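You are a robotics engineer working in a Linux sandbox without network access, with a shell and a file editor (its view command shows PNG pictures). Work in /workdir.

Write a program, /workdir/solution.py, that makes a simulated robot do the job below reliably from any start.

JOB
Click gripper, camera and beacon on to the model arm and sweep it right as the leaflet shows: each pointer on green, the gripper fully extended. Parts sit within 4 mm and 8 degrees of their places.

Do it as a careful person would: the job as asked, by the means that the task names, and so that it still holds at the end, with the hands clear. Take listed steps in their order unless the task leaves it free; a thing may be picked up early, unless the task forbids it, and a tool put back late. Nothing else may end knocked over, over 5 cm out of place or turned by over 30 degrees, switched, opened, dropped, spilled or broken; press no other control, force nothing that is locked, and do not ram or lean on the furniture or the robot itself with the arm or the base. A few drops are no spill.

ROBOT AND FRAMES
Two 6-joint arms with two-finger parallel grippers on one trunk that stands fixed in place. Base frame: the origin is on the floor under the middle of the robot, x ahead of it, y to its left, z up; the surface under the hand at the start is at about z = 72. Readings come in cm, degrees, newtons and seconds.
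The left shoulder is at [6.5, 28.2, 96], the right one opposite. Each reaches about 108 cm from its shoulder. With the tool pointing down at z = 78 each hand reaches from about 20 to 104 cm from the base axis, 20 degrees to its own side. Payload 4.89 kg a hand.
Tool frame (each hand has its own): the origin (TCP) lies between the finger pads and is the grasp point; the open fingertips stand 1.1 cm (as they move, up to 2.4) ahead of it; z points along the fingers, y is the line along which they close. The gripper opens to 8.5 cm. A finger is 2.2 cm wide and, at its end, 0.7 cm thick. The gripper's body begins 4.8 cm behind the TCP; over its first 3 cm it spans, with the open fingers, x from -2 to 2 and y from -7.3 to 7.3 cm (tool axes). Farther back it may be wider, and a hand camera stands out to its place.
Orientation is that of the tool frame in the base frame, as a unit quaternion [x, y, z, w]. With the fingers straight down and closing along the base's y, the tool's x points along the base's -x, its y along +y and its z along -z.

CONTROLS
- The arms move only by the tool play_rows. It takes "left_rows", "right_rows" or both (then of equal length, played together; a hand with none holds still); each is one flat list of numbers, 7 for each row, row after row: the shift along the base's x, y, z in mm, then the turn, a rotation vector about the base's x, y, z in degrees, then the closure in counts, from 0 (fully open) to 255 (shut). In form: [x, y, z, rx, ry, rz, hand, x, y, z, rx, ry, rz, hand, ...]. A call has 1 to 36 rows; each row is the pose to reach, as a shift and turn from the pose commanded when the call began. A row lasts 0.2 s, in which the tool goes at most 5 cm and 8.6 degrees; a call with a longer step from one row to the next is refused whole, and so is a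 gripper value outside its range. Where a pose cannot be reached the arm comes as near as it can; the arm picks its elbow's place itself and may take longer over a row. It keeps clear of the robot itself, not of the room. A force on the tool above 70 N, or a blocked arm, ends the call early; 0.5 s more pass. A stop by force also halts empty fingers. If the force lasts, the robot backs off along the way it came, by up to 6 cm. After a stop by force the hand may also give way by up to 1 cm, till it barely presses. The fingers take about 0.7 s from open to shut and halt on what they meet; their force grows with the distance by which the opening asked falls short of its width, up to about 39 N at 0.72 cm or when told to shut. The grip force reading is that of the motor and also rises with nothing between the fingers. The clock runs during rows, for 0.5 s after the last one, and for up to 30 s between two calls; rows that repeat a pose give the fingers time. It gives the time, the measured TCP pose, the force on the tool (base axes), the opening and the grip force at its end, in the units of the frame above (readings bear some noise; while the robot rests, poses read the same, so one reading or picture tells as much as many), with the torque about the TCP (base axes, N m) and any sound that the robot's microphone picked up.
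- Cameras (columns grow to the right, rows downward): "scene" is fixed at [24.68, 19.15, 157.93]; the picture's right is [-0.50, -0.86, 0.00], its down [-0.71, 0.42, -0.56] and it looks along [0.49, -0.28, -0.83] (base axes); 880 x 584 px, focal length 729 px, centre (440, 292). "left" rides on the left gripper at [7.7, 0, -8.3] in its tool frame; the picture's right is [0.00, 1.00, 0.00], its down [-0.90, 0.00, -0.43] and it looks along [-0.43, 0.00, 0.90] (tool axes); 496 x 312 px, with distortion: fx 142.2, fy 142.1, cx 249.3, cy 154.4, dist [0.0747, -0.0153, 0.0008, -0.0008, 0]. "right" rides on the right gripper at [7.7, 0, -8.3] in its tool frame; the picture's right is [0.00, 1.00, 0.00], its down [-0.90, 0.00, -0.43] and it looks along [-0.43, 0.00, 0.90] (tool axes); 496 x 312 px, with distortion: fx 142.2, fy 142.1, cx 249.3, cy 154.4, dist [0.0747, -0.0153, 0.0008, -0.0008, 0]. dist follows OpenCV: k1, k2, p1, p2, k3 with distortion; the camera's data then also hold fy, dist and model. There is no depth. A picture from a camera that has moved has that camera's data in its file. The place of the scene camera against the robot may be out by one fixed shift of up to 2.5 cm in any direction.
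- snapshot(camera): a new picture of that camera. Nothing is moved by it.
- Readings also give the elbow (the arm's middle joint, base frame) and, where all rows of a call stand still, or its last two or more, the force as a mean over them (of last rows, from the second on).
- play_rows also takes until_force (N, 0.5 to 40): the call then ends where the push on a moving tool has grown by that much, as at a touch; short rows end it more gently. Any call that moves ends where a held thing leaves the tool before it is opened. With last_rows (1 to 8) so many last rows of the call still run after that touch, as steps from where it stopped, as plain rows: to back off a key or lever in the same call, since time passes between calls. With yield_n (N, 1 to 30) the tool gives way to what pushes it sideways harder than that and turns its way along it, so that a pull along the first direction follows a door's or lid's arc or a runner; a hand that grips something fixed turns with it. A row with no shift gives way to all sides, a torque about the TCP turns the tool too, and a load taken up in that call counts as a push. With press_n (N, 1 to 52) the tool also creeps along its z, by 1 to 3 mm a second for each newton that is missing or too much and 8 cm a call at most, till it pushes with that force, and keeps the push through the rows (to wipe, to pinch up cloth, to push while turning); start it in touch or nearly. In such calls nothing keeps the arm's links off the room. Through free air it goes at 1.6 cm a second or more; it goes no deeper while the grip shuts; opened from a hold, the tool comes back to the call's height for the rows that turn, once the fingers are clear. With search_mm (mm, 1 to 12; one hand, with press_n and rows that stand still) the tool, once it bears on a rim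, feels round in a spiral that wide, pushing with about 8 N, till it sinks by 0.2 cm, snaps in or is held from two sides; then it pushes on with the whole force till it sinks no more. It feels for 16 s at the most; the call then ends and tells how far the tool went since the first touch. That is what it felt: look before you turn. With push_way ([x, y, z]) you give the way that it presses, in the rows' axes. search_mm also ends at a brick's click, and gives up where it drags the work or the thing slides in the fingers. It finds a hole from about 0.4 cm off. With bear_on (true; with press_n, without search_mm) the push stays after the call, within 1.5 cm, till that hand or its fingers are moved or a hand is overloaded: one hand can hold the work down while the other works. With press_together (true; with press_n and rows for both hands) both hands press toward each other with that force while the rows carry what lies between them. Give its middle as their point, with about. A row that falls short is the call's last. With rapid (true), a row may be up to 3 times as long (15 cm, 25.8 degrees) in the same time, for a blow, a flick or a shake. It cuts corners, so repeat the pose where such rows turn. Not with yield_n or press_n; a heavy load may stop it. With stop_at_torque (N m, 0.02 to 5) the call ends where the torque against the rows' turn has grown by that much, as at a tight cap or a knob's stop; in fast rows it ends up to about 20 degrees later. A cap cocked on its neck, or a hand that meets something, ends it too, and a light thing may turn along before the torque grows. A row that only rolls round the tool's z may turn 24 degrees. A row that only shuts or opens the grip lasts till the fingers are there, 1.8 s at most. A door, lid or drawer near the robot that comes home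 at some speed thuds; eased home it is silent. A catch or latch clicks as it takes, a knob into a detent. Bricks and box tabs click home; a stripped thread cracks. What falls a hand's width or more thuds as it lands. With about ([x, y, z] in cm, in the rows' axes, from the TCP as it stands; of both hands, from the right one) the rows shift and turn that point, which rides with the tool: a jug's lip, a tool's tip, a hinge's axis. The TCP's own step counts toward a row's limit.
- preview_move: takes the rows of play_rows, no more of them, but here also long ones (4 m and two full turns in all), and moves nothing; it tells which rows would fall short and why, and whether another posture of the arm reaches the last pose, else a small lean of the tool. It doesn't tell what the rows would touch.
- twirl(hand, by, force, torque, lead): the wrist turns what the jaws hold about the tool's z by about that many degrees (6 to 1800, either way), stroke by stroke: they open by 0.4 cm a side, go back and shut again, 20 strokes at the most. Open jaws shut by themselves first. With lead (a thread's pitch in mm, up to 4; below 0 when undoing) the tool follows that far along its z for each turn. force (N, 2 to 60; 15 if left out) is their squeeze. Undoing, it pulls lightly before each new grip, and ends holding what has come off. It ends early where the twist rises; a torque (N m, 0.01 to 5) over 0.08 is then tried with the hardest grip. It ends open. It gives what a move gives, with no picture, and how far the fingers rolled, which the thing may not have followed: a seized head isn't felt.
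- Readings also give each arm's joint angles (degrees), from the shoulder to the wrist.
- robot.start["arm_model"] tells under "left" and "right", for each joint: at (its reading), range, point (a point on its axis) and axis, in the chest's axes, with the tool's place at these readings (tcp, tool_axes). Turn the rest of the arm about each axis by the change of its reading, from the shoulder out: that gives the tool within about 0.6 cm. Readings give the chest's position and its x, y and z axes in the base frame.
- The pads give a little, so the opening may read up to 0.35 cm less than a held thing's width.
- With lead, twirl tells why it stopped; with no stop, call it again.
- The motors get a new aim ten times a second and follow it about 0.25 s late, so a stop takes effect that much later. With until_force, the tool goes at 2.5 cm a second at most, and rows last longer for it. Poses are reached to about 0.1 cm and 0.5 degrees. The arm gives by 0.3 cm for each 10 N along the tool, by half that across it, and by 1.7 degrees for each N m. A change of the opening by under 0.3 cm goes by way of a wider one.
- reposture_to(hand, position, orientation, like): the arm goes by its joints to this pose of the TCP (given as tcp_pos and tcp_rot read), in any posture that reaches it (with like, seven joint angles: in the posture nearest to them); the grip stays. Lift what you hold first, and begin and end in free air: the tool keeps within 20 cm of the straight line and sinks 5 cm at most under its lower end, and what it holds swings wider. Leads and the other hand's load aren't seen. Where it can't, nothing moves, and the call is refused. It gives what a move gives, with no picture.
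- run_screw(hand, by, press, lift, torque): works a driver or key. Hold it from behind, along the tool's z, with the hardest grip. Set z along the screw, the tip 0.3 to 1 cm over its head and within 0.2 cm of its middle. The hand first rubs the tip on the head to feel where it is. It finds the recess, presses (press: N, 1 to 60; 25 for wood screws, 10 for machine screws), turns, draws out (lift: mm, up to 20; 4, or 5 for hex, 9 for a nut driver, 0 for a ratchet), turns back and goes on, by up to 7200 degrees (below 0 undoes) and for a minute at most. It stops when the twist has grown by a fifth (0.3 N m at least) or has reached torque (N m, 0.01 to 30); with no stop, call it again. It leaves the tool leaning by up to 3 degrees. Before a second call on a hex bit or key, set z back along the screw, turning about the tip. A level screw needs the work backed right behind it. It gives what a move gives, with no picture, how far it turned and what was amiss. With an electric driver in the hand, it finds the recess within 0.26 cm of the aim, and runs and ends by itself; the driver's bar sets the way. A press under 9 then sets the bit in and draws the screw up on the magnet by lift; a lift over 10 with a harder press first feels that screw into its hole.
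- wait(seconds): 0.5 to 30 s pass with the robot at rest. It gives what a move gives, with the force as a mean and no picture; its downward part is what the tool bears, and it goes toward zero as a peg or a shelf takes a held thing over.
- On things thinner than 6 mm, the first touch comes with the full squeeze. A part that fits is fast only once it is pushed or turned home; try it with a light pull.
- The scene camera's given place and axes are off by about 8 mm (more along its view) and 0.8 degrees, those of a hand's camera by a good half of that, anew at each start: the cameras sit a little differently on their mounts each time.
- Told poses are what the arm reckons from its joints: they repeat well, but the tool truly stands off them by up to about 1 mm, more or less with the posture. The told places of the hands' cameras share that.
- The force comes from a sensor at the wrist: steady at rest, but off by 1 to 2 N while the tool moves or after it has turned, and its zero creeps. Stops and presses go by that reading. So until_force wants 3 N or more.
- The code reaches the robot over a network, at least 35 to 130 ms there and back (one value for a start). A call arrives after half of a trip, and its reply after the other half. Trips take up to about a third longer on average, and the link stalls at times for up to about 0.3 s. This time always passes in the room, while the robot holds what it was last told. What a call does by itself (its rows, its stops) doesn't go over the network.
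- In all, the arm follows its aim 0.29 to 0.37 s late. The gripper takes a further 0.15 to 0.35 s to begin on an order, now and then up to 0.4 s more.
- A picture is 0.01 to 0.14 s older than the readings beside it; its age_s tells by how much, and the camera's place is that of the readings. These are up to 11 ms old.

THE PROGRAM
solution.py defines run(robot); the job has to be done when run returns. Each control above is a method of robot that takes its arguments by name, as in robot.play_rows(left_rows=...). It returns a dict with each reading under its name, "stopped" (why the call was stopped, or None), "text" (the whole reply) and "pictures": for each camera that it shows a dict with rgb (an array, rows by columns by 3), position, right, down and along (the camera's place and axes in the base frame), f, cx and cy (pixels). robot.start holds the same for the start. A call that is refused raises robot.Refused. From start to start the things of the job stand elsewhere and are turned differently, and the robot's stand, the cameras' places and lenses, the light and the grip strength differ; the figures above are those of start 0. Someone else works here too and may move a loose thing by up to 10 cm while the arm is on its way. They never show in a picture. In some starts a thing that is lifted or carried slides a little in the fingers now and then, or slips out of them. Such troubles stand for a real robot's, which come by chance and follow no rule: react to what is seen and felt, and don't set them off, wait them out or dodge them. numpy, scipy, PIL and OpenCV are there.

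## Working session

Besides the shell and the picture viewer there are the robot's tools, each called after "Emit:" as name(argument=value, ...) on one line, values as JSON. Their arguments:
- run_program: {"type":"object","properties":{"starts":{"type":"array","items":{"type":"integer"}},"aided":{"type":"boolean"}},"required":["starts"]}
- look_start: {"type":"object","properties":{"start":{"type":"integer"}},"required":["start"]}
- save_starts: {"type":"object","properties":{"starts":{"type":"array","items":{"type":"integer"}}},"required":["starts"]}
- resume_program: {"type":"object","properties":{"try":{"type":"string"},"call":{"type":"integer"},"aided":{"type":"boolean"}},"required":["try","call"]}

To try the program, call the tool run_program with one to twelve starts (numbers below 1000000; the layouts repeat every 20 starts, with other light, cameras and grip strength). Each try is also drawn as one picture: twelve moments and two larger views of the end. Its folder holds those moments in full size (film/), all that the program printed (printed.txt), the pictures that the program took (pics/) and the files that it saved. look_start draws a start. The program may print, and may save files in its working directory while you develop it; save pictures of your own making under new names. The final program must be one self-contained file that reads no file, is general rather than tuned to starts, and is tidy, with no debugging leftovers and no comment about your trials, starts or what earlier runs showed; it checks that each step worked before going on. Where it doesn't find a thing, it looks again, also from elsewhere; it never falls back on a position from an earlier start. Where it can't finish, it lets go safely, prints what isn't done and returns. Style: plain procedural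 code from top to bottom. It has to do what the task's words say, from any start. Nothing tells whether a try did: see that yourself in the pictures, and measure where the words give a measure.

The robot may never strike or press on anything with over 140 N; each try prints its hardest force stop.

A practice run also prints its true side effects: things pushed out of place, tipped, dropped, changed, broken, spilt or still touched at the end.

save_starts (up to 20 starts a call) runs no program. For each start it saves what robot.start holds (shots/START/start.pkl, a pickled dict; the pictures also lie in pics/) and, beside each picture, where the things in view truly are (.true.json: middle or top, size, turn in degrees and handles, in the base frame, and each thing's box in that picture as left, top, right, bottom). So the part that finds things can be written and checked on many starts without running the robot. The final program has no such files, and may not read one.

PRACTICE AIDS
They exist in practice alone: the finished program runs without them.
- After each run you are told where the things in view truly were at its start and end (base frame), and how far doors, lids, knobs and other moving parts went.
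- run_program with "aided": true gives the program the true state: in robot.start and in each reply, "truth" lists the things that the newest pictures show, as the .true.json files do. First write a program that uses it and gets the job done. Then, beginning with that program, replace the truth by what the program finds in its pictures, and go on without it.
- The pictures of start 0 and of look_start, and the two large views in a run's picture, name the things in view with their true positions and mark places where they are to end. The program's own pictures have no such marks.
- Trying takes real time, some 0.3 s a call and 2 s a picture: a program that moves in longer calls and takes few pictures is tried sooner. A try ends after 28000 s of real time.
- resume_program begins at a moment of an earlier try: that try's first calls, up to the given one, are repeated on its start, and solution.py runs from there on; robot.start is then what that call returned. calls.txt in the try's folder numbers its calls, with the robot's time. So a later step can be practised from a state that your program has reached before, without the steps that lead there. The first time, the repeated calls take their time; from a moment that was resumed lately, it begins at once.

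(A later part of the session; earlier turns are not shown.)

View /workdir/runs/013_start1/film.png

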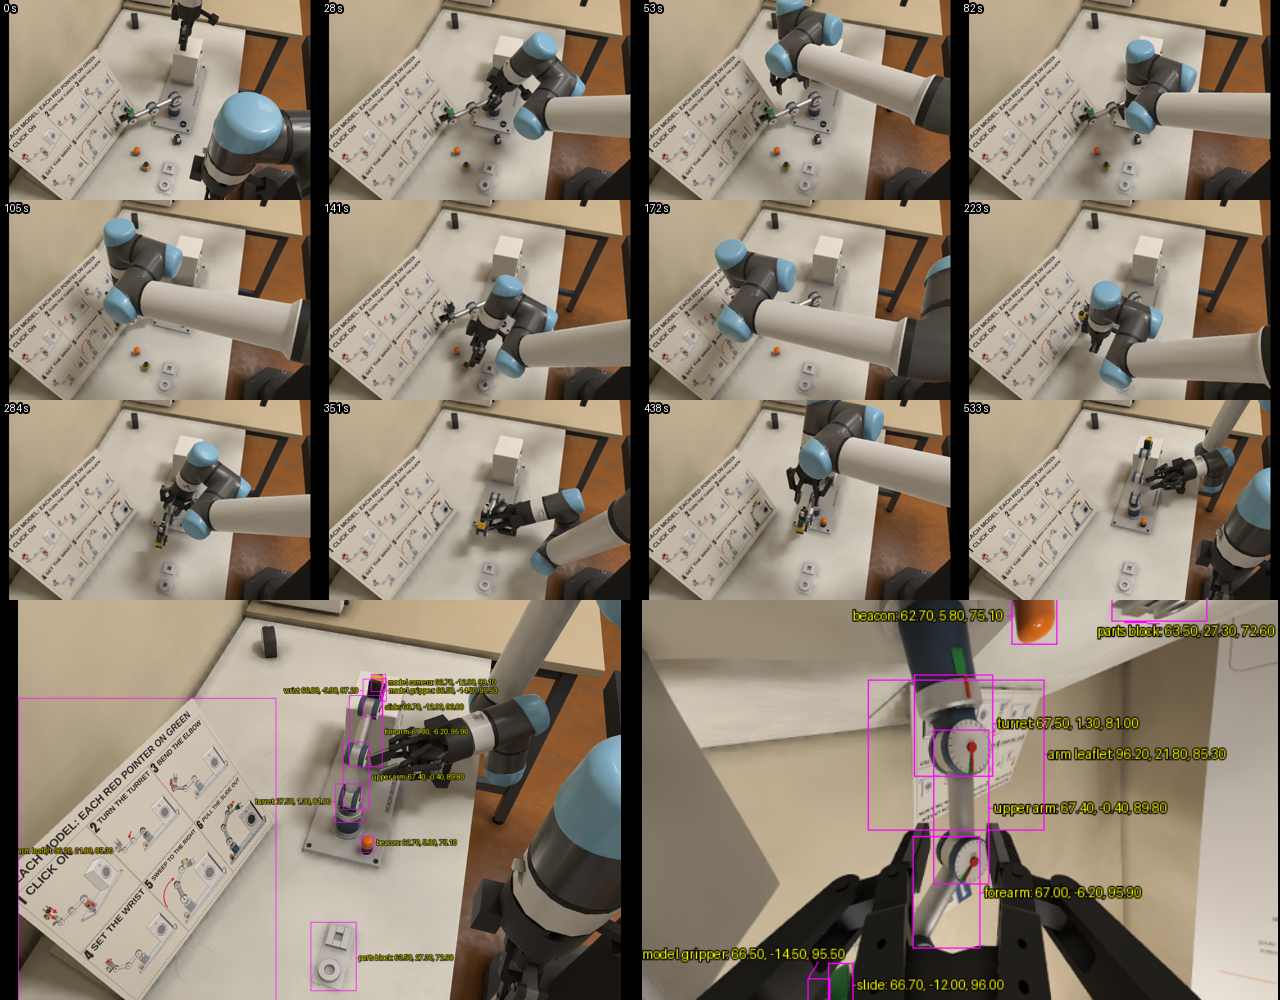

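```bash
cd /workdir/w; cat src/00_head.py src/10_frames.py src/20_things.py src/30_pictures.py
```

```text
"""Clicks three parts on to a model arm and sets its joints as its leaflet shows.

Everything is found with the hand cameras: colours give a rough place, and outlines fitted to the
edges in close pictures give the exact one. Lengths are in cm, angles in degrees, frames 4 x 4.
"""
from functools import lru_cache
from itertools import combinations, product
from types import SimpleNamespace

import cv2
import numpy as np
from numpy.linalg import inv, norm
from scipy.spatial import ConvexHull
from scipy.spatial.transform import Rotation


class Stuck(Exception):
    """A step cannot be carried out."""


# ---------------------------------------------------------------- frames and solids

X, Y, Z = np.eye(3)


def frame(shift=(0, 0, 0), turn=(0, 0, 0)):
    """A 4 x 4 frame from a shift and a rotation vector."""
    out = np.eye(4)
    out[:3, :3] = cv2.Rodrigues(np.radians(np.array(turn, float)))[0]
    out[:3, 3] = shift
    return out


def spin(axis, angle):
    return frame(turn=np.asarray(axis) * angle)


def carry(pose, points):
    return np.asarray(points) @ pose[:3, :3].T + pose[:3, 3]


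def unit(vector):
    return vector / np.maximum(norm(vector, axis=-1, keepdims=True), 1e-9)


def dot(a, b):
    return (a * b).sum(-1)


def difference(start, end):
    """The shift and the rotation vector that lead from one frame to another."""
    turn = Rotation.from_matrix(end[:3, :3] @ start[:3, :3].T)
    return end[:3, 3] - start[:3, 3], turn.as_rotvec(degrees=True)


def straight(start, end, step=1.0):
    """Frames along the line between two frames, about a step apart."""
    shift, turn = difference(start, end)
    count = int(max(norm(shift) / step, norm(turn) / (3 * step))) + 1
    return [frame(start[:3, 3] + shift * k / count, turn * k / count) @ frame(-start[:3, 3]) @ start
            for k in range(1, count + 1)]


def solid(colour, points):
    """A convex body, kept both as its corners and as its bounding planes."""
    points = np.array(points, float)
    planes = np.unique(ConvexHull(points).equations.round(6), axis=0)
    centre = points.mean(0)
    return SimpleNamespace(colour=colour, points=points, planes=planes, centre=centre,
                           radius=norm(points - centre, axis=1).max())


def span(extent):
    return extent if isinstance(extent, tuple) else (-extent / 2, extent / 2)


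def block(colour, x, y, z, bevel=0.0):
    """A box; each extent is a (from, to) pair or a width about zero."""
    corners = np.array(list(product(span(x), span(y), span(z))), float)
    inward = bevel * np.sign(corners.mean(0) - corners)
    return solid(colour, np.unique(np.vstack([corners + inward * (1 - axis) for axis in np.eye(3)]), axis=0))


def ring(width, level, centre=(0, 0)):
    angle = np.arange(24) * np.pi / 12
    return np.c_[centre[0] + width * 0.503 * np.cos(angle),
                 centre[1] + width * 0.503 * np.sin(angle), np.full(24, level)]


def post(colour, width, z, centre=(0, 0)):
    """A cylinder along z."""
    return solid(colour, np.vstack([ring(width, level, centre) for level in span(z)]))


def disc(colour, width, x, centre=(0, 0)):
    """A cylinder along x."""
    return solid(colour, post(colour, width, x, centre).points[:, [2, 0, 1]])


def rod(colour, width, y):
    """A cylinder along y."""
    return solid(colour, post(colour, width, y).points[:, [1, 2, 0]])


def dome(colour, width, z):
    """A cylinder along z with a round top."""
    rings = [ring(width * np.cos(a), z[1] - width / 2 * (1 - np.sin(a))) for a in np.radians([0, 20, 40, 60, 80])]
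    return solid(colour, np.vstack(rings + [ring(width, z[0])]))


def placed(pieces):
    """The solids of (frame, solids) pairs, each moved to its frame."""
    out = []
    for pose, solids in pieces:
        back = inv(pose)
        out += [SimpleNamespace(colour=s.colour, points=carry(pose, s.points), planes=s.planes @ back,
                                centre=carry(pose, s.centre), radius=s.radius) for s in solids]
    return out


def first_hit(solids, rays):
    """For each ray from the origin the index of the first solid that it meets, or -1, and how squarely it does."""
    rays = unit(rays)
    depth, index, square = np.full(len(rays), np.inf), np.full(len(rays), -1), np.ones(len(rays))
    for k, body in enumerate(solids):
        near = np.flatnonzero(body.centre @ body.centre - (rays @ body.centre) ** 2 < body.radius ** 2)
        if len(near):
            slope = rays[near] @ body.planes[:, :3].T + 1e-12
            reach = -body.planes[:, 3] / slope
            face = np.arange(len(near)), np.where(slope < 0, reach, -np.inf).argmax(1)
            enter = reach[face]
            hit = (enter > 0) & (enter < np.where(slope > 0, reach, np.inf).min(1)) & (enter < depth[near])
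            depth[near[hit]], index[near[hit]], square[near[hit]] = enter[hit], k, -slope[face][hit]
    return index, square


# ---------------------------------------------------------------- the model arm, its parts and the robot's hand

def dial(width):
    return [disc("grey", width - 0.05, 1.56), disc("blue", width, (0.78, 1.69)), disc("blue", width, (-1.69, -0.78)),
            disc("white", width - 0.21, (-1.72, -1.69)), disc("red", 0.78, (-1.93, -1.69))]


def mirrored(body):
    return [body, solid(body.colour, body.points * [-1, -1, 1])]


UPPER_TUBE, FOREARM_TUBE = rod("grey", 2.3, (0, 9.5)), rod("grey", 2.13, (0, 8.5))
BARREL, COLLAR = post("grey", 2.1, (0, 3.77)), post("green", 2.38, (3.77, 4.8))
# The solids of base, turret, upper arm, forearm, wrist and slide, each in its link's frame.
LINKS = [
    [block("grey", (-8, 7), (-29.5, 7.5), (0, 1.2)), block("white", 10, (-28, -15.85), (1.2, 17.85)),
     disc("black", 5.75, (-5.2, -4), (-21.55, 9.43)), post("grey", 6.8, (1.2, 1.8)), post("blue", 4.69, (1.8, 6)),
     post("black", 2.33, (1.2, 2.2), (-4.8, 4.5)),
     *[post("black", 0.9, (1.2, 1.38), screw) for screw in product((-7.11, 6.12), (6.59, -28.64))]],
    [post("grey", 4.98, (6, 7.35)), *mirrored(block("blue", (0.77, 1.6), 2.2, (7.35, 10.5)))],
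    [*dial(4.27), UPPER_TUBE],
    [*dial(3.88), FOREARM_TUBE],
    [*dial(3.51), BARREL, block("black", 2.1, (1.95, 4.04), (1.71, 2.59)), block("black", 2.1, (0.8, 1.95), (1.71, 1.98))],
    [COLLAR, block("grey", 0.9, 0.9, (4.8, 5.6))],
]
# Coloured spots by which the model is first found: colour, link, place.
LANDMARKS = [("blue", 0, (0, 0, 4)), ("black", 0, (-4.8, 4.5, 2)), ("black", 0, (-5.2, -21.55, 9.43)),
             ("blue", 2, (0, 0, 0)), ("blue", 3, (0, 0, 0)), ("blue", 4, (0, 0, 0)), ("green", 5, (0, 0, 4.4))]
# Joint k carries link k + 1. The model comes packed flat; on green, the joints stand at GOAL.
JOINTS = ["turret", "shoulder", "elbow", "wrist", "slide"]
PACKED = np.array([-45.0, 0.0, 0.0, 90.0, 0.0])
GOAL = np.array([0.0, 105.0, 45.0, 45.0, 3.0])
TOLERANCE = np.array([2.5, 3.0, 3.0, 3.5, 0.14])
LEAFLET_ORDER = ["turret", "elbow", "wrist", "shoulder", "slide"]

# A part's frame lies in its foot. It is pinched between two heights of its axis (band), with the pads set off
# sideways and upward by one of its offsets; widths gives its width for each roll of the hand. It goes on to its
# seat by depth, and fits there again after each turn by symmetry.
PARTS = {
    "gripper": SimpleNamespace(
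        solids=[block("black", 2.15, 2.15, (0, 1)), block("black", 2.15, 2.96, (1, 2.22), 0.14),
                *mirrored(block("white", 1, (0.9, 1.33), (2.12, 4.4), 0.07)),
                *mirrored(block("black", 0.82, (0.79, 0.9), (3.3, 4.3)))],
        colour="black", middle=1.4, band=(1.35, 2.22), widths={0: 2.96, 90: 2.15, 180: 2.96, 270: 2.15},
        offsets=[(0, 0)], symmetry=180, link=5, seat=frame((0, 0, 4.8)), depth=0.8),
    "camera": SimpleNamespace(
        solids=[block("black", 1, 1, (0, 0.62)), block("yellow", 2.17, 1.95, (0.62, 2.8), 0.14),
                post("black", 1.46, (2.8, 3.78))],
        colour="yellow", middle=1.8, band=(1.35, 2.8), widths={0: 1.95, 90: 2.17, 180: 1.95, 270: 2.17},
        offsets=[(0, 0), *product((-0.4, 0.4), (0, 0.4)), (-0.75, 0.4), (0.75, 0.4)],
        symmetry=180, link=4, seat=frame((0, 3, 2)), depth=0.6),
    "beacon": SimpleNamespace(
        solids=[post("black", 1.25, (0, 1)), post("black", 2.33, (1, 1.6)), dome("orange", 2.13, (1.6, 3.85))],
        colour="orange", middle=2.6, band=(1.62, 2.8), widths=dict.fromkeys(range(0, 360, 30), 2.13),
        offsets=[(0, 0)], symmetry=30, link=0, seat=frame((-4.8, 4.5, 1.2)), depth=1.0),
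}
# The leaflet leans back from its lower edge, which lies along y.
LEAFLET_WIDTH, LEAFLET_TOP = 42.0, np.array([13.5, 0.0, 26.5])
# The hand's widest opening, how much wider than a thing it opens, and from how far it closes in on it.
FULLY_OPEN, SPARE, STANDOFF = 8.5, 1.6, 5.0


def link_frames(base, joints):
    turret = base @ spin(Z, joints[0])
    upper = turret @ frame((0, 0, 10.5), X * joints[1])
    fore = upper @ frame((0, 9.5, 0), X * joints[2])
    wrist = fore @ frame((0, 8.5, 0), X * (joints[3] - 90))
    return np.array([base, turret, upper, fore, wrist, wrist @ frame(Z * joints[4])])


def fingertip(opening):
    """How far the fingertips stand ahead of the TCP."""
    return 1.1 + 0.93 * (np.sqrt(5.715 ** 2 - (opening / 2 - 0.5) ** 2) - 4.31)


@lru_cache(maxsize=None)
def hand_solids(opening):
    """Pads, fingers, palm and boxes of the hand in the tool frame."""
    tip, side = fingertip(opening), opening / 2
    linkage = [(side + 0.2, tip - 3.8), (side + 3.2, tip - 4.3), (7.3, -7.5), (6.5, -9.5), (0.7, -8)]
    return [*mirrored(block("black", 2.2, (side, side + 0.7), (tip - 3.75, tip))),
            *mirrored(block("hand", 1.5, (side + 0.7, side + 1.6), (tip - 3.9, tip - 0.6))),
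            *mirrored(solid("hand", [(x, y, z) for x in (-1.95, 1.95) for y, z in linkage])),
            block("hand", 4, 7.4, (-8, -4.8)), block("hand", (-5.2, -3), 4, (-12.3, -8))]


@lru_cache(maxsize=None)
def hand_balls(opening):
    """The hand as rows of x, y, z and radius, with a margin on all but the fingers."""
    balls = [(0, 0, z, 4.8) for z in (-11, -15, -19)] + [(x, 0, -9.8, 3.4) for x in (4.5, 8.2)]
    for body, margin in zip(hand_solids(opening), (0, 0, 0, 0, 0.05, 0.05, 0.4, 0.6)):
        points = np.vstack([np.linspace(a, b, int(norm(b - a) / 0.6) + 2) for a, b in combinations(body.points, 2)])
        points = points[np.argsort(-norm(points - body.centre, axis=1))]
        points = points[np.unique((points / (0.6 + 6 * min(margin, 0.15))).round(), axis=0, return_index=True)[1]]
        balls += [(*point, margin) for point in points]
    return np.array(balls)


# ---------------------------------------------------------------- pictures

# Colours as they look beside the table's white.
COLOURS = {"table": (1.0, 1.0, 1.0), "white": (0.9, 0.9, 0.88), "grey": (0.78, 0.77, 0.75),
           "black": (0.17, 0.17, 0.17), "blue": (0.26, 0.34, 0.45), "green": (0.16, 0.62, 0.24),
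           "red": (0.72, 0.17, 0.17), "yellow": (0.75, 0.58, 0.14), "orange": (0.95, 0.44, 0.13)}
# From RGB to a damped brightness and two colour differences.
OPPONENT = np.array([[0.2, 0.3, 0.1], [0.7, -0.7, 0.0], [0.35, 0.35, -0.7]])
# The range of hue and the least saturation by which a colour is told.
HUES = {"orange": (8, 33, 0.6), "yellow": (35, 62, 0.55), "green": (95, 165, 0.4), "blue": (190, 240, 0.22)}
# The shares of an outline that must match for a thing to count as found: from afar, from near, and for certain.
ROUGH_MATCH, MATCH, GOOD_MATCH = 0.25, 0.42, 0.55
# A map of the ground within the robot's reach.
CELL = 0.4
MAP = np.stack(np.meshgrid(np.arange(30, 112, CELL), np.arange(-62, 62, CELL), 0.0, indexing="ij"), -1)[:, :, 0]


def camera_frame(picture):
    out = np.eye(4)
    out[:3, :3] = Rotation.from_matrix(np.array([picture[k] for k in ("right", "down", "along")]).T).as_matrix()
    out[:3, 3] = picture["position"]
    return out


def balanced(rgb):
    """The picture divided by the colour of the white table."""
    image = rgb.astype(np.float32)
    pixels = image[:image.shape[0] * 2 // 3:4, ::4].reshape(-1, 3)
    light = pixels.mean(1)
    pale = pixels[light > np.percentile(light, 50)]
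    tint = np.ptp(pale, axis=1) / pale.mean(1)
    return image / np.median(pale[tint <= np.percentile(tint, 50)], axis=0)


def pixels_of(view, points):
    """Where points given in the camera's frame lie in its picture."""
    k1, k2, p1, p2, k3 = view.lens["dist"]
    depth = np.maximum(points[..., 2], 1e-3)
    x, y = points[..., 0] / depth, points[..., 1] / depth
    r = x * x + y * y
    grow = np.where(r < 4, 1 + r * (k1 + r * (k2 + r * k3)), 2)
    u = x * grow + 2 * p1 * x * y + p2 * (r + 2 * x * x)
    v = y * grow + 2 * p2 * x * y + p1 * (r + 2 * y * y)
    return np.stack([view.lens["cx"] + view.lens["f"] * u, view.lens["cy"] + view.lens["fy"] * v], -1)


def read(image, pixels):
    """The image's values at a 2-D array of pixels; NaN outside it."""
    place = np.clip(pixels - 0.5, -9, 9999).astype(np.float32)
    return cv2.remap(image, place, None, cv2.INTER_LINEAR, borderValue=(np.nan,) * 4)


def outline(body, step):
    """Even samples of a solid's outline: the corners they lie between, and how far along."""
    flat = body.points[:, :2] / body.points[:, 2:]
    first = cv2.convexHull(flat.astype(np.float32), returnPoints=False)[:, 0]
    second = np.roll(first, -1)
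    ends = np.r_[0, np.cumsum(norm(flat[second] - flat[first], axis=1))]
    count = int(np.clip(ends[-1] / step, 6, 90))
    along = np.interp((np.arange(count) + 0.5) * ends[-1] / count, ends, np.arange(len(ends)))
    side = along.astype(int)
    return first[side], second[side], along - side


def find_edges(view, solids, wanted, reach):
    """Looks across the visible outlines of the first so many solids for the edges in the picture."""
    pixel = 1 / view.lens["f"]
    found = [(k, *outline(s, 2 * pixel)) for k, s in enumerate(solids[:wanted]) if s.points[:, 2].min() > 2]
    if not found:
        return None
    owner = np.concatenate([np.full(len(a), k) for k, a, _, _ in found])
    first = np.vstack([solids[k].points[a] for k, a, _, _ in found])
    second = np.vstack([solids[k].points[b] for k, _, b, _ in found])
    share = np.concatenate([t for _, _, _, t in found])[:, None]
    points = (first / first[:, 2:] * (1 - share) + second / second[:, 2:] * share)
    points /= (1 - share) / first[:, 2:] + share / second[:, 2:]
    rays = points / points[:, 2:]
    outward = unit(np.cross(second / second[:, 2:] - first / first[:, 2:], Z))
    hits, square = first_hit(solids, np.vstack([rays + outward * pixel * d for d in (-1.5, -0.4, 0.4, 1.5)]))
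    hits, square = hits.reshape(4, -1), square.reshape(4, -1)
    shade = np.array([COLOURS.get(s.colour, (np.nan,) * 3) for s in solids] + [COLOURS["table"]]) @ OPPONENT.T
    step = shade[hits[2]] - shade[hits[1]]
    keep = (hits[1] == owner) & (norm(step, axis=1) > 0.24) & (square[0] > 0.3) & (square[1] > 0.15)
    keep &= (norm(shade[hits[0]] - shade[hits[1]], axis=1) < 0.15) & (norm(shade[hits[3]] - shade[hits[2]], axis=1) < 0.15)
    if not keep.any():
        return None
    points, rays, outward, step, owner = points[keep], rays[keep], outward[keep], step[keep], owner[keep]
    pixels = pixels_of(view, rays)
    tangent = unit(pixels_of(view, rays + np.cross(Z, outward) * pixel) - pixels)
    normal = tangent[:, ::-1] * [1, -1]
    offsets = np.arange(-reach - 1.5, reach + 1.6, 0.5)
    across = pixels[:, None] + normal[:, None] * offsets[:, None]
    profile = sum(read(view.tones, across + tangent[:, None] * d) for d in (-0.7, 0.7)) / 2
    profile = np.einsum("ijk,ik->ij", profile, step / (step ** 2).sum(1)[:, None])
    rise = (profile[:, 4:] + profile[:, 3:-1] - profile[:, 1:-3] - profile[:, :-4]) / 2
    seen = np.isfinite(rise).all(1)
    rise, offsets = np.nan_to_num(rise), offsets[2:-2]
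    best = np.argmax(rise[:, 1:-1] * np.exp(-0.5 * (offsets[1:-1] / (1.2 * reach)) ** 2), 1) + 1
    before, peak, after = (rise[np.arange(len(best)), best + d] for d in (-1, 0, 1))
    offset = offsets[best] + np.clip(0.25 * (after - before) / np.maximum(2 * peak - before - after, 1e-4), -0.5, 0.5)
    weight = np.clip((peak - 0.08) / 0.2, 0, 1) * (np.maximum(before, after) < peak * 1.05)
    return SimpleNamespace(points=points[seen], owner=owner[seen], normal=normal[seen], weight=weight[seen],
                           offset=offset[seen], pixels=(pixels + normal * offset[:, None])[seen])
```

```bash
cd /workdir/w; cat src/40_arms.py src/50_moves.py
```

```text
# ---------------------------------------------------------------- the robot's reach and clearance

def measure_arm(start, side):
    """The link lengths of one of the robot's arms."""
    model = start["arm_model"][side]
    foot, shoulder, _, elbow, knuckle, bent, flange = np.array(model["point"])
    across, link = np.array(model["axis"][1]), np.array(model["axis"][5])
    wrist = bent + link * dot(flange - bent, link)
    return SimpleNamespace(foot=foot + start["chest position"], upper=norm(np.cross(elbow - shoulder, across)),
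                           fore=norm(np.cross(knuckle - elbow, across)), offset=dot(bent - foot, across),
                           link=norm(wrist - bent), hand=norm(model["tcp"] - wrist))


def posture(arm, tools):
    """The arm's heading, rise, bend, pitch, swing and roll (radians) for tool frames; NaN out of reach."""
    along = tools[..., :3, 2]
    wrist = tools[..., :3, 3] - arm.hand * along - arm.foot
    with np.errstate(invalid="ignore"):
        heading = np.arctan2(wrist[..., 1], wrist[..., 0]) - np.arcsin(arm.offset / norm(wrist[..., :2], axis=-1))
        ahead = np.cos(heading)[..., None] * X + np.sin(heading)[..., None] * Y
        side = np.cross(Z, ahead)
        link = unit(np.cross(along, side))
        knuckle = wrist - arm.link * link - arm.offset * side
        bend = np.arccos((dot(knuckle, knuckle) - arm.upper ** 2 - arm.fore ** 2) / (2 * arm.upper * arm.fore))
        rise = (np.arctan2(knuckle[..., 2], dot(knuckle, ahead))
                + np.arctan2(arm.fore * np.sin(bend), arm.upper + arm.fore * np.cos(bend)))
        return np.stack([heading, rise, bend, np.arctan2(link[..., 2], dot(link, ahead)), np.arcsin(dot(along, side)),
                         np.arctan2(dot(tools[..., :3, 1], link), -dot(tools[..., :3, 0], link))], -1)


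def skeleton(arm, angles):
    """The tool frames of postures, and points along the forearm and wrist."""
    heading, rise, bend, pitch, swing, roll = np.moveaxis(angles, -1, 0)[..., None]
    ahead = np.cos(heading) * X + np.sin(heading) * Y
    side = np.cross(Z, ahead)
    elbow = arm.foot + arm.upper * (np.cos(rise) * ahead + np.sin(rise) * Z)
    knuckle = elbow + arm.fore * (np.cos(rise - bend) * ahead + np.sin(rise - bend) * Z)
    link = np.cos(pitch) * ahead + np.sin(pitch) * Z
    bent = knuckle + arm.offset * side
    wrist = bent + arm.link * link
    along = np.cos(swing) * np.cross(side, link) + np.sin(swing) * side
    closing = np.sin(roll) * link + np.cos(roll) * np.cross(link, along)
    tools = np.broadcast_to(np.eye(4), angles.shape[:-1] + (4, 4)).copy()
    tools[..., :3, :] = np.stack([np.cross(closing, along), closing, along, wrist + arm.hand * along], -1)
    bones = [np.linspace(elbow, knuckle, 7), np.linspace(knuckle, bent, 3), np.linspace(bent, wrist + 2 * link, 3)]
    return tools, np.moveaxis(np.concatenate(bones), 0, -2)


def strain(arm, tools):
    """How awkward tool frames are for the arm; infinite where it cannot hold them."""
    _, _, bend, pitch, swing, roll = np.moveaxis(np.degrees(posture(arm, tools)), -1, 0)
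    loads = np.maximum([(34 - bend) / 19, (bend - 135) / 20, (abs(swing) - 35) / 30, (abs(roll) - 135) / 33,
                        (pitch - 45) / 40, (-pitch - 20) / 35], 0)
    return np.where((loads <= 1).all(0), (loads ** 2).sum(0), np.inf)


def least_gap(points, radii, solids):
    """The least distance, up to 4 cm, from each set of balls to the solids."""
    flat, radii = points.reshape(-1, 3), np.broadcast_to(radii, points.shape[:-1]).ravel()
    gaps, squares, limit = np.full(len(flat), 4.0), dot(flat, flat), radii + 4
    low, high = flat.min(0), flat.max(0)
    for body in solids:
        if norm(body.centre - np.clip(body.centre, low, high)) < body.radius + limit.max():
            near = np.flatnonzero(squares - 2 * flat @ body.centre + body.centre @ body.centre < (body.radius + limit) ** 2)
            outside = (body.planes[:, :3] @ flat[near].T + body.planes[:, 3:]).max(0)
            gaps[near] = np.minimum(gaps[near], outside - radii[near])
    return gaps.reshape(points.shape[:-1]).min(-1)


def clearance(arm, tools, balls, solids):
    """The least distance from the solids to the arm and the balls that ride on the tool, for each tool frame."""
    tools = np.asarray(tools)
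    points = balls[:, :3] @ tools[..., :3, :3].swapaxes(-1, -2) + tools[..., None, :3, 3]
    bones = skeleton(arm, posture(arm, tools))[1]
    if not np.isfinite(bones).all():
        return np.full(tools.shape[:-2], -np.inf)
    return np.minimum(least_gap(points, balls[:, 3], solids), least_gap(bones, 6.8, solids))


def model_solids(cell, without=()):
    """The solids of each link with the parts that sit on it."""
    links = [list(solids) for solids in LINKS]
    for name in cell.seated:
        links[PARTS[name].link] += placed([(PARTS[name].seat, PARTS[name].solids)])
    return [[s for s in solids if not any(s is other for other in without)] for solids in links]


def seat_of(cell, name):
    return link_frames(cell.base, cell.joints)[PARTS[name].link] @ PARTS[name].seat


def loose_solids(cell, but=None):
    return placed([(pose, PARTS[name].solids) for name, pose in cell.loose.items() if name != but])


def standing_model(cell, without=()):
    return [] if cell.base is None else placed(zip(link_frames(cell.base, cell.joints), model_solids(cell, without)))


def room(cell):
    """The table, the leaflet, and the space far to either side of the model, of which nothing is known."""
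    out = [block("table", (15, 150), 240, (cell.table - 20, cell.table))] + cell.leaflet
    if cell.base is not None:
        out += placed([(frame(cell.base[:3, 3]), [block("table", (-30, 80), y, (0, 120)) for y in ((72, 150), (-150, -72))])])
    return out


def obstacles(cell, but=None):
    """Everything that stands in the way, but for one loose part."""
    return room(cell) + loose_solids(cell, but) + standing_model(cell)


# ---------------------------------------------------------------- moving

def take_readings(cell, reply):
    cell.reply = reply
    for side, hand in cell.hands.items():
        hand.tool = frame(reply[side + "_tcp_pos"], Rotation.from_quat(reply[side + "_tcp_rot"]).as_rotvec(degrees=True))
        hand.opening, hand.force = reply[side + "_opening"], np.array(reply[side + "_ft_force"])


def follow(cell, hand, tools, **options):
    """Plays tool frames as rows and rests on the last one. False if the move was stopped."""
    tools = list(tools) + [tools[-1]]
    for first in range(0, len(tools), 26):
        stretch = tools[first:first + 26]
        rows = [float(value) for shift, turn in (difference(hand.aim, tool) for tool in stretch)
                for value in (*shift * 10, *turn, hand.closure)]
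        take_readings(cell, cell.robot.play_rows(**{hand.side + "_rows": rows}, **options))
        if cell.reply["stopped"]:
            hand.aim = hand.tool
            return False
        hand.aim = stretch[-1]
    return True


def move(cell, hand, goal, step=1.0, **options):
    return follow(cell, hand, straight(hand.aim, goal, step), **options)


def set_opening(hand, opening):
    """The fingers go to this opening with the next move."""
    hand.closure = int(np.clip((8.53 - opening) / 0.0336, 0, 255))


def work_fingers(cell, hand, opening):
    set_opening(hand, opening)
    follow(cell, hand, [hand.aim] * 3)


def arrived(hand):
    """Whether the tool stands where it was sent; if it does not, its aim is taken from where it stands."""
    shift, turn = difference(hand.tool, hand.aim)
    if norm(shift) < 0.25 and norm(turn) < 1.2:
        return True
    hand.aim = hand.tool
    return False


def swept(arm, stations):
    """Tool frames one row apart along the arm's joint motions from station to station."""
    angles = posture(arm, np.array(stations))
    fine = np.vstack([np.linspace(a, b, 60) for a, b in zip(angles, angles[1:])])
    tools = skeleton(arm, fine)[0]
    steps = np.diff(tools, axis=0)
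    rows = np.maximum(norm(steps[:, :3, 3], axis=1) / 2.6, norm(steps[:, :3, :3], axis=(1, 2)) / 0.13)
    ends = np.r_[0, np.cumsum(rows + 1e-9)]
    speed = np.arange(int(ends[-1]) + 4)
    speed = np.minimum(np.minimum(speed + 1, speed[::-1] + 1), 3)
    marks = np.cumsum(speed) / speed.sum() * ends[-1]
    return skeleton(arm, np.array([np.interp(marks, ends, column) for column in fine.T]).T)[0]


def load_balls(hand):
    """The hand's balls at its wider opening, with the part that it holds."""
    balls = hand_balls(round(max(hand.opening, 8.53 - 0.0336 * hand.closure), 1))
    if hand.held:
        points = carry(hand.hold, np.vstack([s.points for s in PARTS[hand.held].solids]))
        balls = np.vstack([balls, np.c_[points, np.full(len(points), 0.1)]])
    return balls


def route(cell, hand, goal):
    """A way to the goal that keeps clear of everything, lifted at either end as far as is needed."""
    solids, balls = obstacles(cell) + hand.neighbour, load_balls(hand)
    ends = np.array([hand.aim, goal])
    tight = np.minimum(clearance(hand.arm, ends, balls, solids), 2.5)
    inward = unit((hand.arm.foot - ends[:, :3, 3]) * [1, 1, 0])
    lifts = [(0, 0), (4, 0), (4, 3), (9, 0), (9, 6), (16, 9), (25, 15)]
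    for pair in sorted(product(lifts, lifts), key=np.sum):
        over = [frame(Z * up + way * back) @ end for (up, back), way, end in zip(pair, inward, ends)]
        if np.isfinite(posture(hand.arm, np.array([*ends, *over]))).all():
            tools = swept(hand.arm, [ends[0], *over, ends[1]])
            away = norm(tools[:, None, :3, 3] - ends[:, :3, 3], axis=-1)
            if (clearance(hand.arm, tools, balls, solids) > np.minimum((tight + 0.2 * away).min(1), 2.5) - 0.3).all():
                return list(tools)
    return None


def travel(cell, hand, goal):
    """Goes to a goal through free air. False if there is no way, or the move was stopped."""
    tools = route(cell, hand, goal)
    if tools is None or not follow(cell, hand, tools):
        return False
    return arrived(hand) or (norm(goal - hand.aim) < 2 and move(cell, hand, goal) and arrived(hand))


def park(cell, hand):
    if norm(hand.aim - hand.home) > 1 and not any(travel(cell, hand, hand.home) for _ in range(2)):
        raise Stuck(f"the {hand.side} hand finds no way back")
```

```bash
cd /workdir/w; cat src/60_finding.py src/70_looking.py
```

```text
# ---------------------------------------------------------------- finding things in pictures

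def make_view(hand, picture):
    image = balanced(picture["rgb"])
    return SimpleNamespace(hand=hand, lens=picture, image=image, tones=(image @ OPPONENT.T).astype(np.float32),
                           told=camera_frame(picture), opening=round(min(hand.opening, FULLY_OPEN), 1))


def snapshot(cell, hand):
    return make_view(hand, cell.robot.snapshot(camera=hand.side)["pictures"][hand.side])


def from_base(view):
    """The base frame as the camera sees it, with the error of the camera's mount taken out."""
    return inv(view.told @ view.hand.mount_error)


def from_tool(view):
    return inv(view.hand.mount @ view.hand.mount_error)


def own_hand(view, with_load=True):
    """The solids of the hand that carries the camera, and of what it holds, in the camera's frame."""
    pieces = [(from_tool(view), hand_solids(view.opening))]
    if view.hand.held and with_load:
        pieces.append((from_tool(view) @ view.hand.hold, PARTS[view.hand.held].solids))
    return placed(pieces)


def known_solids(cell, view, but=None):
    """The model and the loose parts in the camera's frame."""
    return placed([(from_base(view), standing_model(cell) + loose_solids(cell, but))])


def fit(views, bodies, frames_at, backdrops, spread, reaches):
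    """Moves bodies until their outlines lie on the edges in the views.

    frames_at(change, view) gives the bodies' frames in the camera's frame, and spread tells how large each
    number of the change is likely to be. Returns the change, and the share of the outlines that matches."""
    spread = np.array(spread, float)
    change, match = np.zeros(len(spread)), 0.0
    body_of = np.array([k for k, solids in enumerate(bodies) for _ in solids])
    for reach in reaches:
        misses, weights = [], []
        for view, backdrop in zip(views, backdrops):
            frames = np.array([frames_at(change + step, view) for step in np.vstack([0 * spread, np.diag(spread) / 100])])
            edges = find_edges(view, placed(zip(frames[0], bodies)) + backdrop, len(body_of), reach)
            if edges is not None:
                moves = (frames @ inv(frames[0]))[:, body_of[edges.owner], :3]
                points = dot(moves[..., :3], edges.points[:, None]) + moves[..., 3]
                misses.append(dot(pixels_of(view, points) - edges.pixels, edges.normal))
                weights.append(edges.weight)
        if not misses:
            return change, 0.0
        misses, weights = np.hstack(misses), np.hstack(weights)
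        miss, slopes, step = misses[0], (misses[1:] - misses[0]).T * 100, 0 * spread
        for _ in range(6):
            trust = slopes.T * weights / (1 + ((miss + slopes @ step) / (0.35 * reach)) ** 2) / max(1, reach / 2) ** 2
            step = np.linalg.solve(trust @ slopes + np.eye(len(spread)), -trust @ miss - change / spread)
        change = change + step * spread
        match = dot(weights, np.exp(-((miss + slopes @ step) / 0.8) ** 2)) / (len(miss) + 10)
    return change, match


def changed_model(cell, change):
    return frame(change[:3]) @ cell.base @ spin(Z, change[3]), cell.joints + change[4:9]


def fit_model(cell, views, slack, reaches, least=MATCH):
    """Fits the model's place and joints, given how far off they may be. False if its outlines are not there."""
    def frames_at(change, view):
        return from_base(view) @ link_frames(*changed_model(cell, change))

    backdrops = [own_hand(view) + placed([(from_base(view), loose_solids(cell))]) for view in views]
    spread = slack * np.array([1, 1, 0.5, 3, 5, 5, 5, 7, 0.6])
    change, match = fit(views, model_solids(cell), frames_at, backdrops, spread, reaches)
    if match > least:
        cell.base, cell.joints = changed_model(cell, change)
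        cell.table = cell.base[2, 3]
    return match > least


def fit_mount(cell, hand, views):
    """Finds how the hand's camera truly sits, from the model seen from several sides and from the finger pads."""
    def frames_at(change, view):
        error = inv(frame(change[9:12], change[12:]))
        return [*(error @ from_base(view) @ link_frames(*changed_model(cell, change))), error @ from_tool(view)]

    pads = hand_solids(views[0].opening)[:2]
    backdrops = [own_hand(view)[2:] + placed([(from_base(view), loose_solids(cell))]) for view in views]
    spread = [0.7, 0.7, 0.5, 2, 3, 3, 3, 4, 0.3, 0.3, 0.3, 0.4, 0.6, 0.6, 0.6]
    change, match = fit(views, model_solids(cell) + [pads], frames_at, backdrops, spread, (8, 6, 4, 3, 2, 1.5))
    if match > MATCH:
        cell.base, cell.joints = changed_model(cell, change)
        cell.table = cell.base[2, 3]
        hand.mount_error, hand.calibrated = hand.mount_error @ frame(change[9:12], change[12:]), True
    return match > MATCH


def fit_part(cell, name, pose, views, spread, reaches):
    """Fits a part from a first guess of its frame. Returns the frame and how well it matches."""
    middle = frame(carry(pose, Z * PARTS[name].middle))

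    def moved(change):
        return middle @ frame(change[:3], change[3:]) @ inv(middle) @ pose

    backdrops = [own_hand(view) + known_solids(cell, view, name) for view in views]
    change, match = fit(views, [PARTS[name].solids], lambda change, view: [from_base(view) @ moved(change)],
                        backdrops, spread, reaches)
    return moved(change), match


def fit_hold(cell, hand, view):
    """Measures how the part lies between the pads, where it may have slid or swung. False if it is not made out."""
    part = PARTS[hand.held]
    middle = frame(carry(hand.hold, Z * np.mean(part.band)))
    backdrop = own_hand(view, with_load=False) + known_solids(cell, view)

    def attempt(start, spread, reaches):
        def moved(change):
            return middle @ frame((change[0], 0, change[1]), Y * change[2]) @ inv(middle) @ start

        change, match = fit([view], [part.solids], lambda change, _: [from_tool(view) @ moved(change)], [backdrop], spread, reaches)
        return moved(change), match

    hold, match = attempt(hand.hold, (0.1, 0.1, 1.5), (3, 2, 1.5))
    down = hand.tool[2, :3] * [-1, 0, -1]
    for slid, swung in product((0, 0.4, 0.8), (0, -14, 14)):
        other = attempt(middle @ frame(down * slid, Y * swung) @ inv(middle) @ hand.hold, (0.25, 0.25, 7), (6, 4, 2, 1.5))
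        if other[1] > match + 0.06:
            hold, match = other
    if match > ROUGH_MATCH:
        hand.hold = hold
    return match > ROUGH_MATCH


def resting_poses(name, spot, lying):
    """The ways in which a part can stand, or lie, with its middle over a spot of the table."""
    part = PARTS[name]
    corners = np.vstack([s.points for s in part.solids]) - Z * part.middle
    rolls = (0, 90) if part.symmetry > 90 else (0,)
    turns = [spin(X, 90) @ spin(Z, roll) for roll in rolls] if lying else [np.eye(4)]
    return [frame(spot - Z * carry(turn, corners)[:, 2].min(), Z * yaw) @ turn @ frame(-Z * part.middle)
            for turn in turns for yaw in range(0, 360 if lying else part.symmetry, 30)]


def fit_resting(cell, name, spot, views):
    """The frame of a part that stands or lies near a spot, or None."""
    results = []
    for lying in (False, True):
        rough = [fit_part(cell, name, pose, views, (0.8, 0.8, 0.5, 1, 1, 20), (7, 5, 3, 2))
                 for pose in resting_poses(name, spot, lying)]
        results += [fit_part(cell, name, pose, views, (0.3, 0.3, 0.2, 1.5, 1.5, 8), (2, 1.5, 1.5))
                    for pose, _ in sorted(rough, key=lambda result: -result[1])[:3]]
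        pose, match = max(results, key=lambda result: result[1])
        if match > (MATCH if lying else GOOD_MATCH):
            return pose
    return None


def uncovered(view, solids):
    """A picture that is 1 where none of the solids (in the camera's frame) is seen, and NaN where one is."""
    rows, columns = view.image.shape[:2]
    lens = view.lens
    pixels = np.stack(np.meshgrid(np.arange(1.0, columns, 2), np.arange(1.0, rows, 2)), -1)
    matrix = np.array([[lens["f"], 0, lens["cx"]], [0, lens["fy"], lens["cy"]], [0, 0, 1]])
    rays = cv2.undistortPoints(pixels.reshape(-1, 1, 2), matrix, np.array(lens["dist"]))[:, 0]
    hits = first_hit(solids, np.c_[rays, np.ones(len(rays))])[0].reshape(pixels.shape[:2]) >= 0
    covered = cv2.resize(cv2.dilate(hits.astype(np.uint8), np.ones((5, 5))), (columns, rows))
    return np.where(covered, np.nan, 1).astype(np.float32)


def showing(view, colour):
    """1 where the picture has this colour, else 0. Plain is the bare table."""
    hue, strength, light = cv2.split(cv2.cvtColor(view.image, cv2.COLOR_RGB2HSV))
    if colour == "black":
        return (light < 0.36) & (strength * light < 0.09)
    if colour == "pale":
        return (light > 0.45) & (strength < 0.25)
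    if colour == "plain":
        return (light > 0.65) & (strength < 0.2) & (abs(cv2.blur(light, (2, 2)) - cv2.blur(light, (9, 9))) < 0.035)
    low, high, least = HUES[colour]
    return (hue > low) & (hue < high) & (strength > least) & (light > 0.2)


def layers(views, images, points):
    """What each view's image shows at a 2-D array of points of the room."""
    return np.array([read(image, pixels_of(view, carry(from_base(view), points))) for view, image in zip(views, images)])


def colour_map(views, masks, colour, height):
    """For each cell of the map, the share of the views that see the colour there at this height."""
    seen = layers(views, [showing(view, colour) * mask for view, mask in zip(views, masks)], MAP + Z * height)
    return np.nansum(seen, 0) / np.maximum(np.isfinite(seen).sum(0), 2)


def blobs(share, size):
    """Keeps the spots of about this size in a map and drops the wide patches."""
    return cv2.GaussianBlur(share, (0, 0), size / 3 / CELL) - 1.5 * cv2.GaussianBlur(share, (0, 0), 1.6 * size / CELL)


def find_model(cell, views):
    """Tries every place and heading of the model against its coloured spots, and fits the best one."""
    masks = [uncovered(view, own_hand(view)) for view in views]
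    frames = link_frames(np.eye(4), cell.joints)
    spots = [carry(frames[link], place) for _, link, place in LANDMARKS]
    maps = [np.sqrt(blobs(colour_map(views, masks, mark[0], cell.table + spot[2]), 3).clip(0))
            for mark, spot in zip(LANDMARKS, spots)]
    best = 0
    for yaw in range(0, 360, 2):
        shifts = carry(spin(Z, yaw), spots)[:, :2] / CELL
        score = sum(np.roll(share, -shift.round().astype(int), (0, 1)) for share, shift in zip(maps, shifts))
        if score.max() > best:
            best, base = score.max(), frame(MAP[np.unravel_index(score.argmax(), score.shape)] + Z * cell.table, Z * yaw)
    if best > 0:
        before, cell.base = cell.base, base
        if fit_model(cell, views, 0.5, (6, 4, 3, 2, 2), ROUGH_MATCH):
            return True
        cell.base = before
    return False


def find_spots(cell, name, views):
    """The likeliest spots of the table for a part, by its colour."""
    part = PARTS[name]
    masks = [uncovered(view, own_hand(view) + [s for s in known_solids(cell, view, name) if s.colour not in ("grey", "white")])
             for view in views]
    on_table = cv2.GaussianBlur(colour_map(views, masks, "pale", cell.table), (0, 0), 3.5 / CELL)
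    score = blobs(colour_map(views, masks, part.colour, cell.table + part.middle), 2.2) * (2 * on_table - 0.5).clip(0, 1)
    score *= np.exp(-(norm((MAP - cell.base[:3, 3])[..., :2], axis=-1) / 70) ** 4)
    score[least_gap(MAP[:, :, None] + Z * (cell.table + part.middle), 0, cell.leaflet) < -1] = 0
    spots = []
    while len(spots) < 3 and score.max() > 0.1:
        spots.append(MAP[np.unravel_index(score.argmax(), score.shape)] + Z * cell.table)
        score[norm((MAP - spots[-1])[..., :2], axis=-1) < 5] = 0
    return spots


def find_leaflet(cell, views):
    """The leaflet as an obstacle: the leaning plane on which all views agree about the print. None if there is none."""
    inks = []
    for view in views:
        light = view.image.mean(2)
        ink = cv2.morphologyEx(light, cv2.MORPH_BLACKHAT, np.ones((7, 7))).clip(0, 0.35)
        inks.append((cv2.GaussianBlur(ink, (0, 0), 1.2) - cv2.GaussianBlur(ink, (0, 0), 5))
                    * uncovered(view, own_hand(view) + known_solids(cell, view)))
    along = np.arange(-45, 45, 0.6)
    sheet = along[:, None, None] * Y + np.linspace(0.15, 0.95, 30)[:, None] * LEAFLET_TOP
    window = int(LEAFLET_WIDTH / 0.6) - 3

    def agreement(place):
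        pose = frame((place[0], cell.base[1, 3] + 20, cell.table), Z * place[1])
        seen = layers(views, inks, carry(pose, sheet))
        pairs = (np.nansum(seen, 0) ** 2 - np.nansum(seen ** 2, 0)) / np.maximum(np.isfinite(seen).sum(0), 2) ** 2
        sums = np.convolve(pairs.mean(1), np.ones(window) / window, "valid")
        return sums.max(), pose @ frame(Y * (along[sums.argmax()] + 0.3 * window))

    rough = max(product(np.arange(65, 115, 1.5), range(-40, 41, 4)), key=lambda place: agreement(place)[0])
    score, pose = max((agreement(np.add(rough, step)) for step in product((-1, -0.5, 0, 0.5, 1), range(-3, 4))),
                      key=lambda result: result[0])
    side = [(-0.8, 0, 0), LEAFLET_TOP + (-0.4, 0, 0.8), LEAFLET_TOP + (7, 0, 0.8), (20.5, 0, 0)]
    corners = [corner + Y * end for corner in side for end in span(LEAFLET_WIDTH + 6)]
    return [solid("white", carry(pose, corners))] if score > 1e-5 else None


# ---------------------------------------------------------------- looking about

def use(cell, hand):
    """Makes this the working hand: the other one is parked, and its camera is calibrated."""
    for other in cell.hands.values():
        if other is not hand:
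            park(cell, other)
    cell.hand = hand
    for _ in range(3):
        if not hand.calibrated:
            views = look(cell, model_middle(cell), 20, 6)
            if len(views) < 4 or not fit_mount(cell, hand, views):
                survey(cell)
    if not hand.calibrated:
        raise Stuck(f"the {hand.side} camera does not make out the model")


def model_middle(cell):
    return link_frames(cell.base, cell.joints)[[2, 3, 5], :3, 3].mean(0)


def look(cell, target, distance, count, views=()):
    """Adds views of a point, taken by the working hand from different sides, until there are so many."""
    hand, views, solids = cell.hand, list(views), obstacles(cell) + cell.hand.neighbour
    if not hand.held:
        set_opening(hand, FULLY_OPEN)
    ways = np.array(list(product(range(0, 360, 30), (12, 32, 52), range(0, 360, 90), (1, 1.25, 1.7))))
    eyes = np.array([frame(target, Z * heading) @ spin(Y, 180 - slant) @ frame(-Z * distance * far, Z * twist)
                     for heading, slant, twist, far in ways])
    tools = eyes @ inv(hand.mount)
    costs = strain(hand.arm, tools) + 2.5 * (ways[:, 3] - 1) + cell.random.uniform(0, 0.1, len(ways))
    costs += 2 * np.maximum(tools[:, 2, 2] + 0.75, 0)
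    while len(views) < count and np.isfinite(costs).any():
        effort = abs(posture(hand.arm, tools) - posture(hand.arm, hand.aim)).max(1)
        alike = sum(np.maximum(eyes[:, :3, 2] @ view.told[:3, 2] - 0.6, 0) * 8
                    + np.maximum(eyes[:, :3, 0] @ view.told[:3, 0], 0) * (count > 3) for view in views)
        best = np.argmin(np.nan_to_num(costs + 0.6 * effort + alike, nan=np.inf))
        costs[best] = np.inf
        sight = np.linspace(eyes[best, :3, 3], target - 5 * eyes[best, :3, 2], 12)
        if (clearance(hand.arm, tools[best], load_balls(hand), solids) > 2.5 and least_gap(sight, 0, solids) > 0.5
                and travel(cell, hand, tools[best])):
            views.append(snapshot(cell, hand))
    return views


def survey(cell):
    """Looks over the whole table from high up, and finds the model and the leaflet. Returns the views."""
    hand = cell.hand
    side = np.sign(hand.arm.foot[1])
    for attempt in range(3):
        shift = np.array([-4, -7 * side, 2]) * attempt + cell.random.uniform(-1.5, 1.5, 3) * [1, 1, 0]
        stations = [(66, 25, 104, 8), (68, 7, 104, 8), (66, -11, 104, 8), (68, -6, 104, 42), (68, 9, 104, 42), (68, 24, 104, 42)]
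        views = [snapshot(cell, hand) for x, y, z, lean in stations
                 if travel(cell, hand, frame(shift + (x, y * side, z), Y * (180 - lean)))]
        if views and find_model(cell, views):
            cell.leaflet = find_leaflet(cell, views) or cell.leaflet
            if cell.leaflet:
                cell.overview = views
                return views
    raise Stuck("the model or its leaflet is nowhere to be seen")


def look_at_model(cell, views=(), count=2):
    """Measures the model anew with the working hand, and searches for it if it has been moved."""
    for attempt in range(3):
        views = look(cell, model_middle(cell), 20, count, views)
        if fit_model(cell, views, 0.4, (7, 5, 3, 2, 1.5)):
            return views
        if attempt or not views or not find_model(cell, views):
            survey(cell)
        views = ()
    raise Stuck("the model cannot be made out")


def use_nearer(cell, point):
    """Changes hands if a point is far for the working hand and well nearer for the other one."""
    use(cell, min(cell.hands.values(), key=lambda hand: max(norm((point - hand.arm.foot)[:2]), 80) - 8 * (hand is cell.hand)))


def look_at_part(cell, name, guess):
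    """Measures a loose part at a guessed frame, or near it. False if it is not there."""
    for _ in range(3):
        cell.loose[name], middle = guess, carry(guess, Z * PARTS[name].middle)
        use_nearer(cell, middle)
        views = look(cell, middle, 17, 3)
        if len(views) < 2:
            break
        pose, match = fit_part(cell, name, guess, views, (0.3, 0.3, 0.2, 1.5, 1.5, 5), (4, 3, 2, 1.5))
        spots = {norm((spot - middle)[:2]): spot for spot in find_spots(cell, name, views)}
        if name not in cell.measured or match < GOOD_MATCH:
            pose = fit_resting(cell, name, spots[min(spots)], views) if min(spots, default=9) < 3 else None
        if pose is not None:
            cell.loose[name] = pose
            cell.measured.add(name)
            return True
        cell.measured.discard(name)
        guess = next((frame(spot) for away, spot in spots.items() if 3 <= away < 25), None)
        if guess is None:
            break
    del cell.loose[name]
    return False


def locate(cell, name):
    """Measures a loose part where it was last seen, or else searches the table for it."""
    if name in cell.loose and look_at_part(cell, name, cell.loose[name]):
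        return
    for _ in range(3):
        if any(look_at_part(cell, name, frame(spot)) for spot in find_spots(cell, name, survey(cell))):
            return
    raise Stuck(f"the {name} is nowhere to be seen")


def begin(robot):
    """The state of the work: the hands, and what is known of the things on the table."""
    cell = SimpleNamespace(robot=robot, hands={}, table=72.0, base=None, joints=PACKED, leaflet=[], loose={},
                           measured=set(), seated=[], overview=[], failures=0, random=np.random.default_rng(0))
    for side, sign in (("left", 1), ("right", -1)):
        cell.hands[side] = SimpleNamespace(
            side=side, arm=measure_arm(robot.start, side), closure=0, held=None, hold=None, mount_error=np.eye(4),
            calibrated=False, home=frame((44, 36 * sign, 106), Y * 180),
            neighbour=[block("hand", (22, 51), tuple(sorted((-27 * sign, -56 * sign))), (103, 145))])
    take_readings(cell, robot.start)
    for side, hand in cell.hands.items():
        hand.aim, hand.mount = hand.tool, inv(hand.tool) @ camera_frame(robot.start["pictures"][side])
    cell.hand = cell.hands["left"]
    return cell


def take_stock(cell):
    """Finds the model, the leaflet and, roughly, the parts."""
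    park(cell, cell.hands["right"])
    views = survey(cell)
    for name in reversed(PARTS):
        for spot in find_spots(cell, name, views)[:1]:
            cell.loose[name] = frame(spot)
    use(cell, cell.hand)
```

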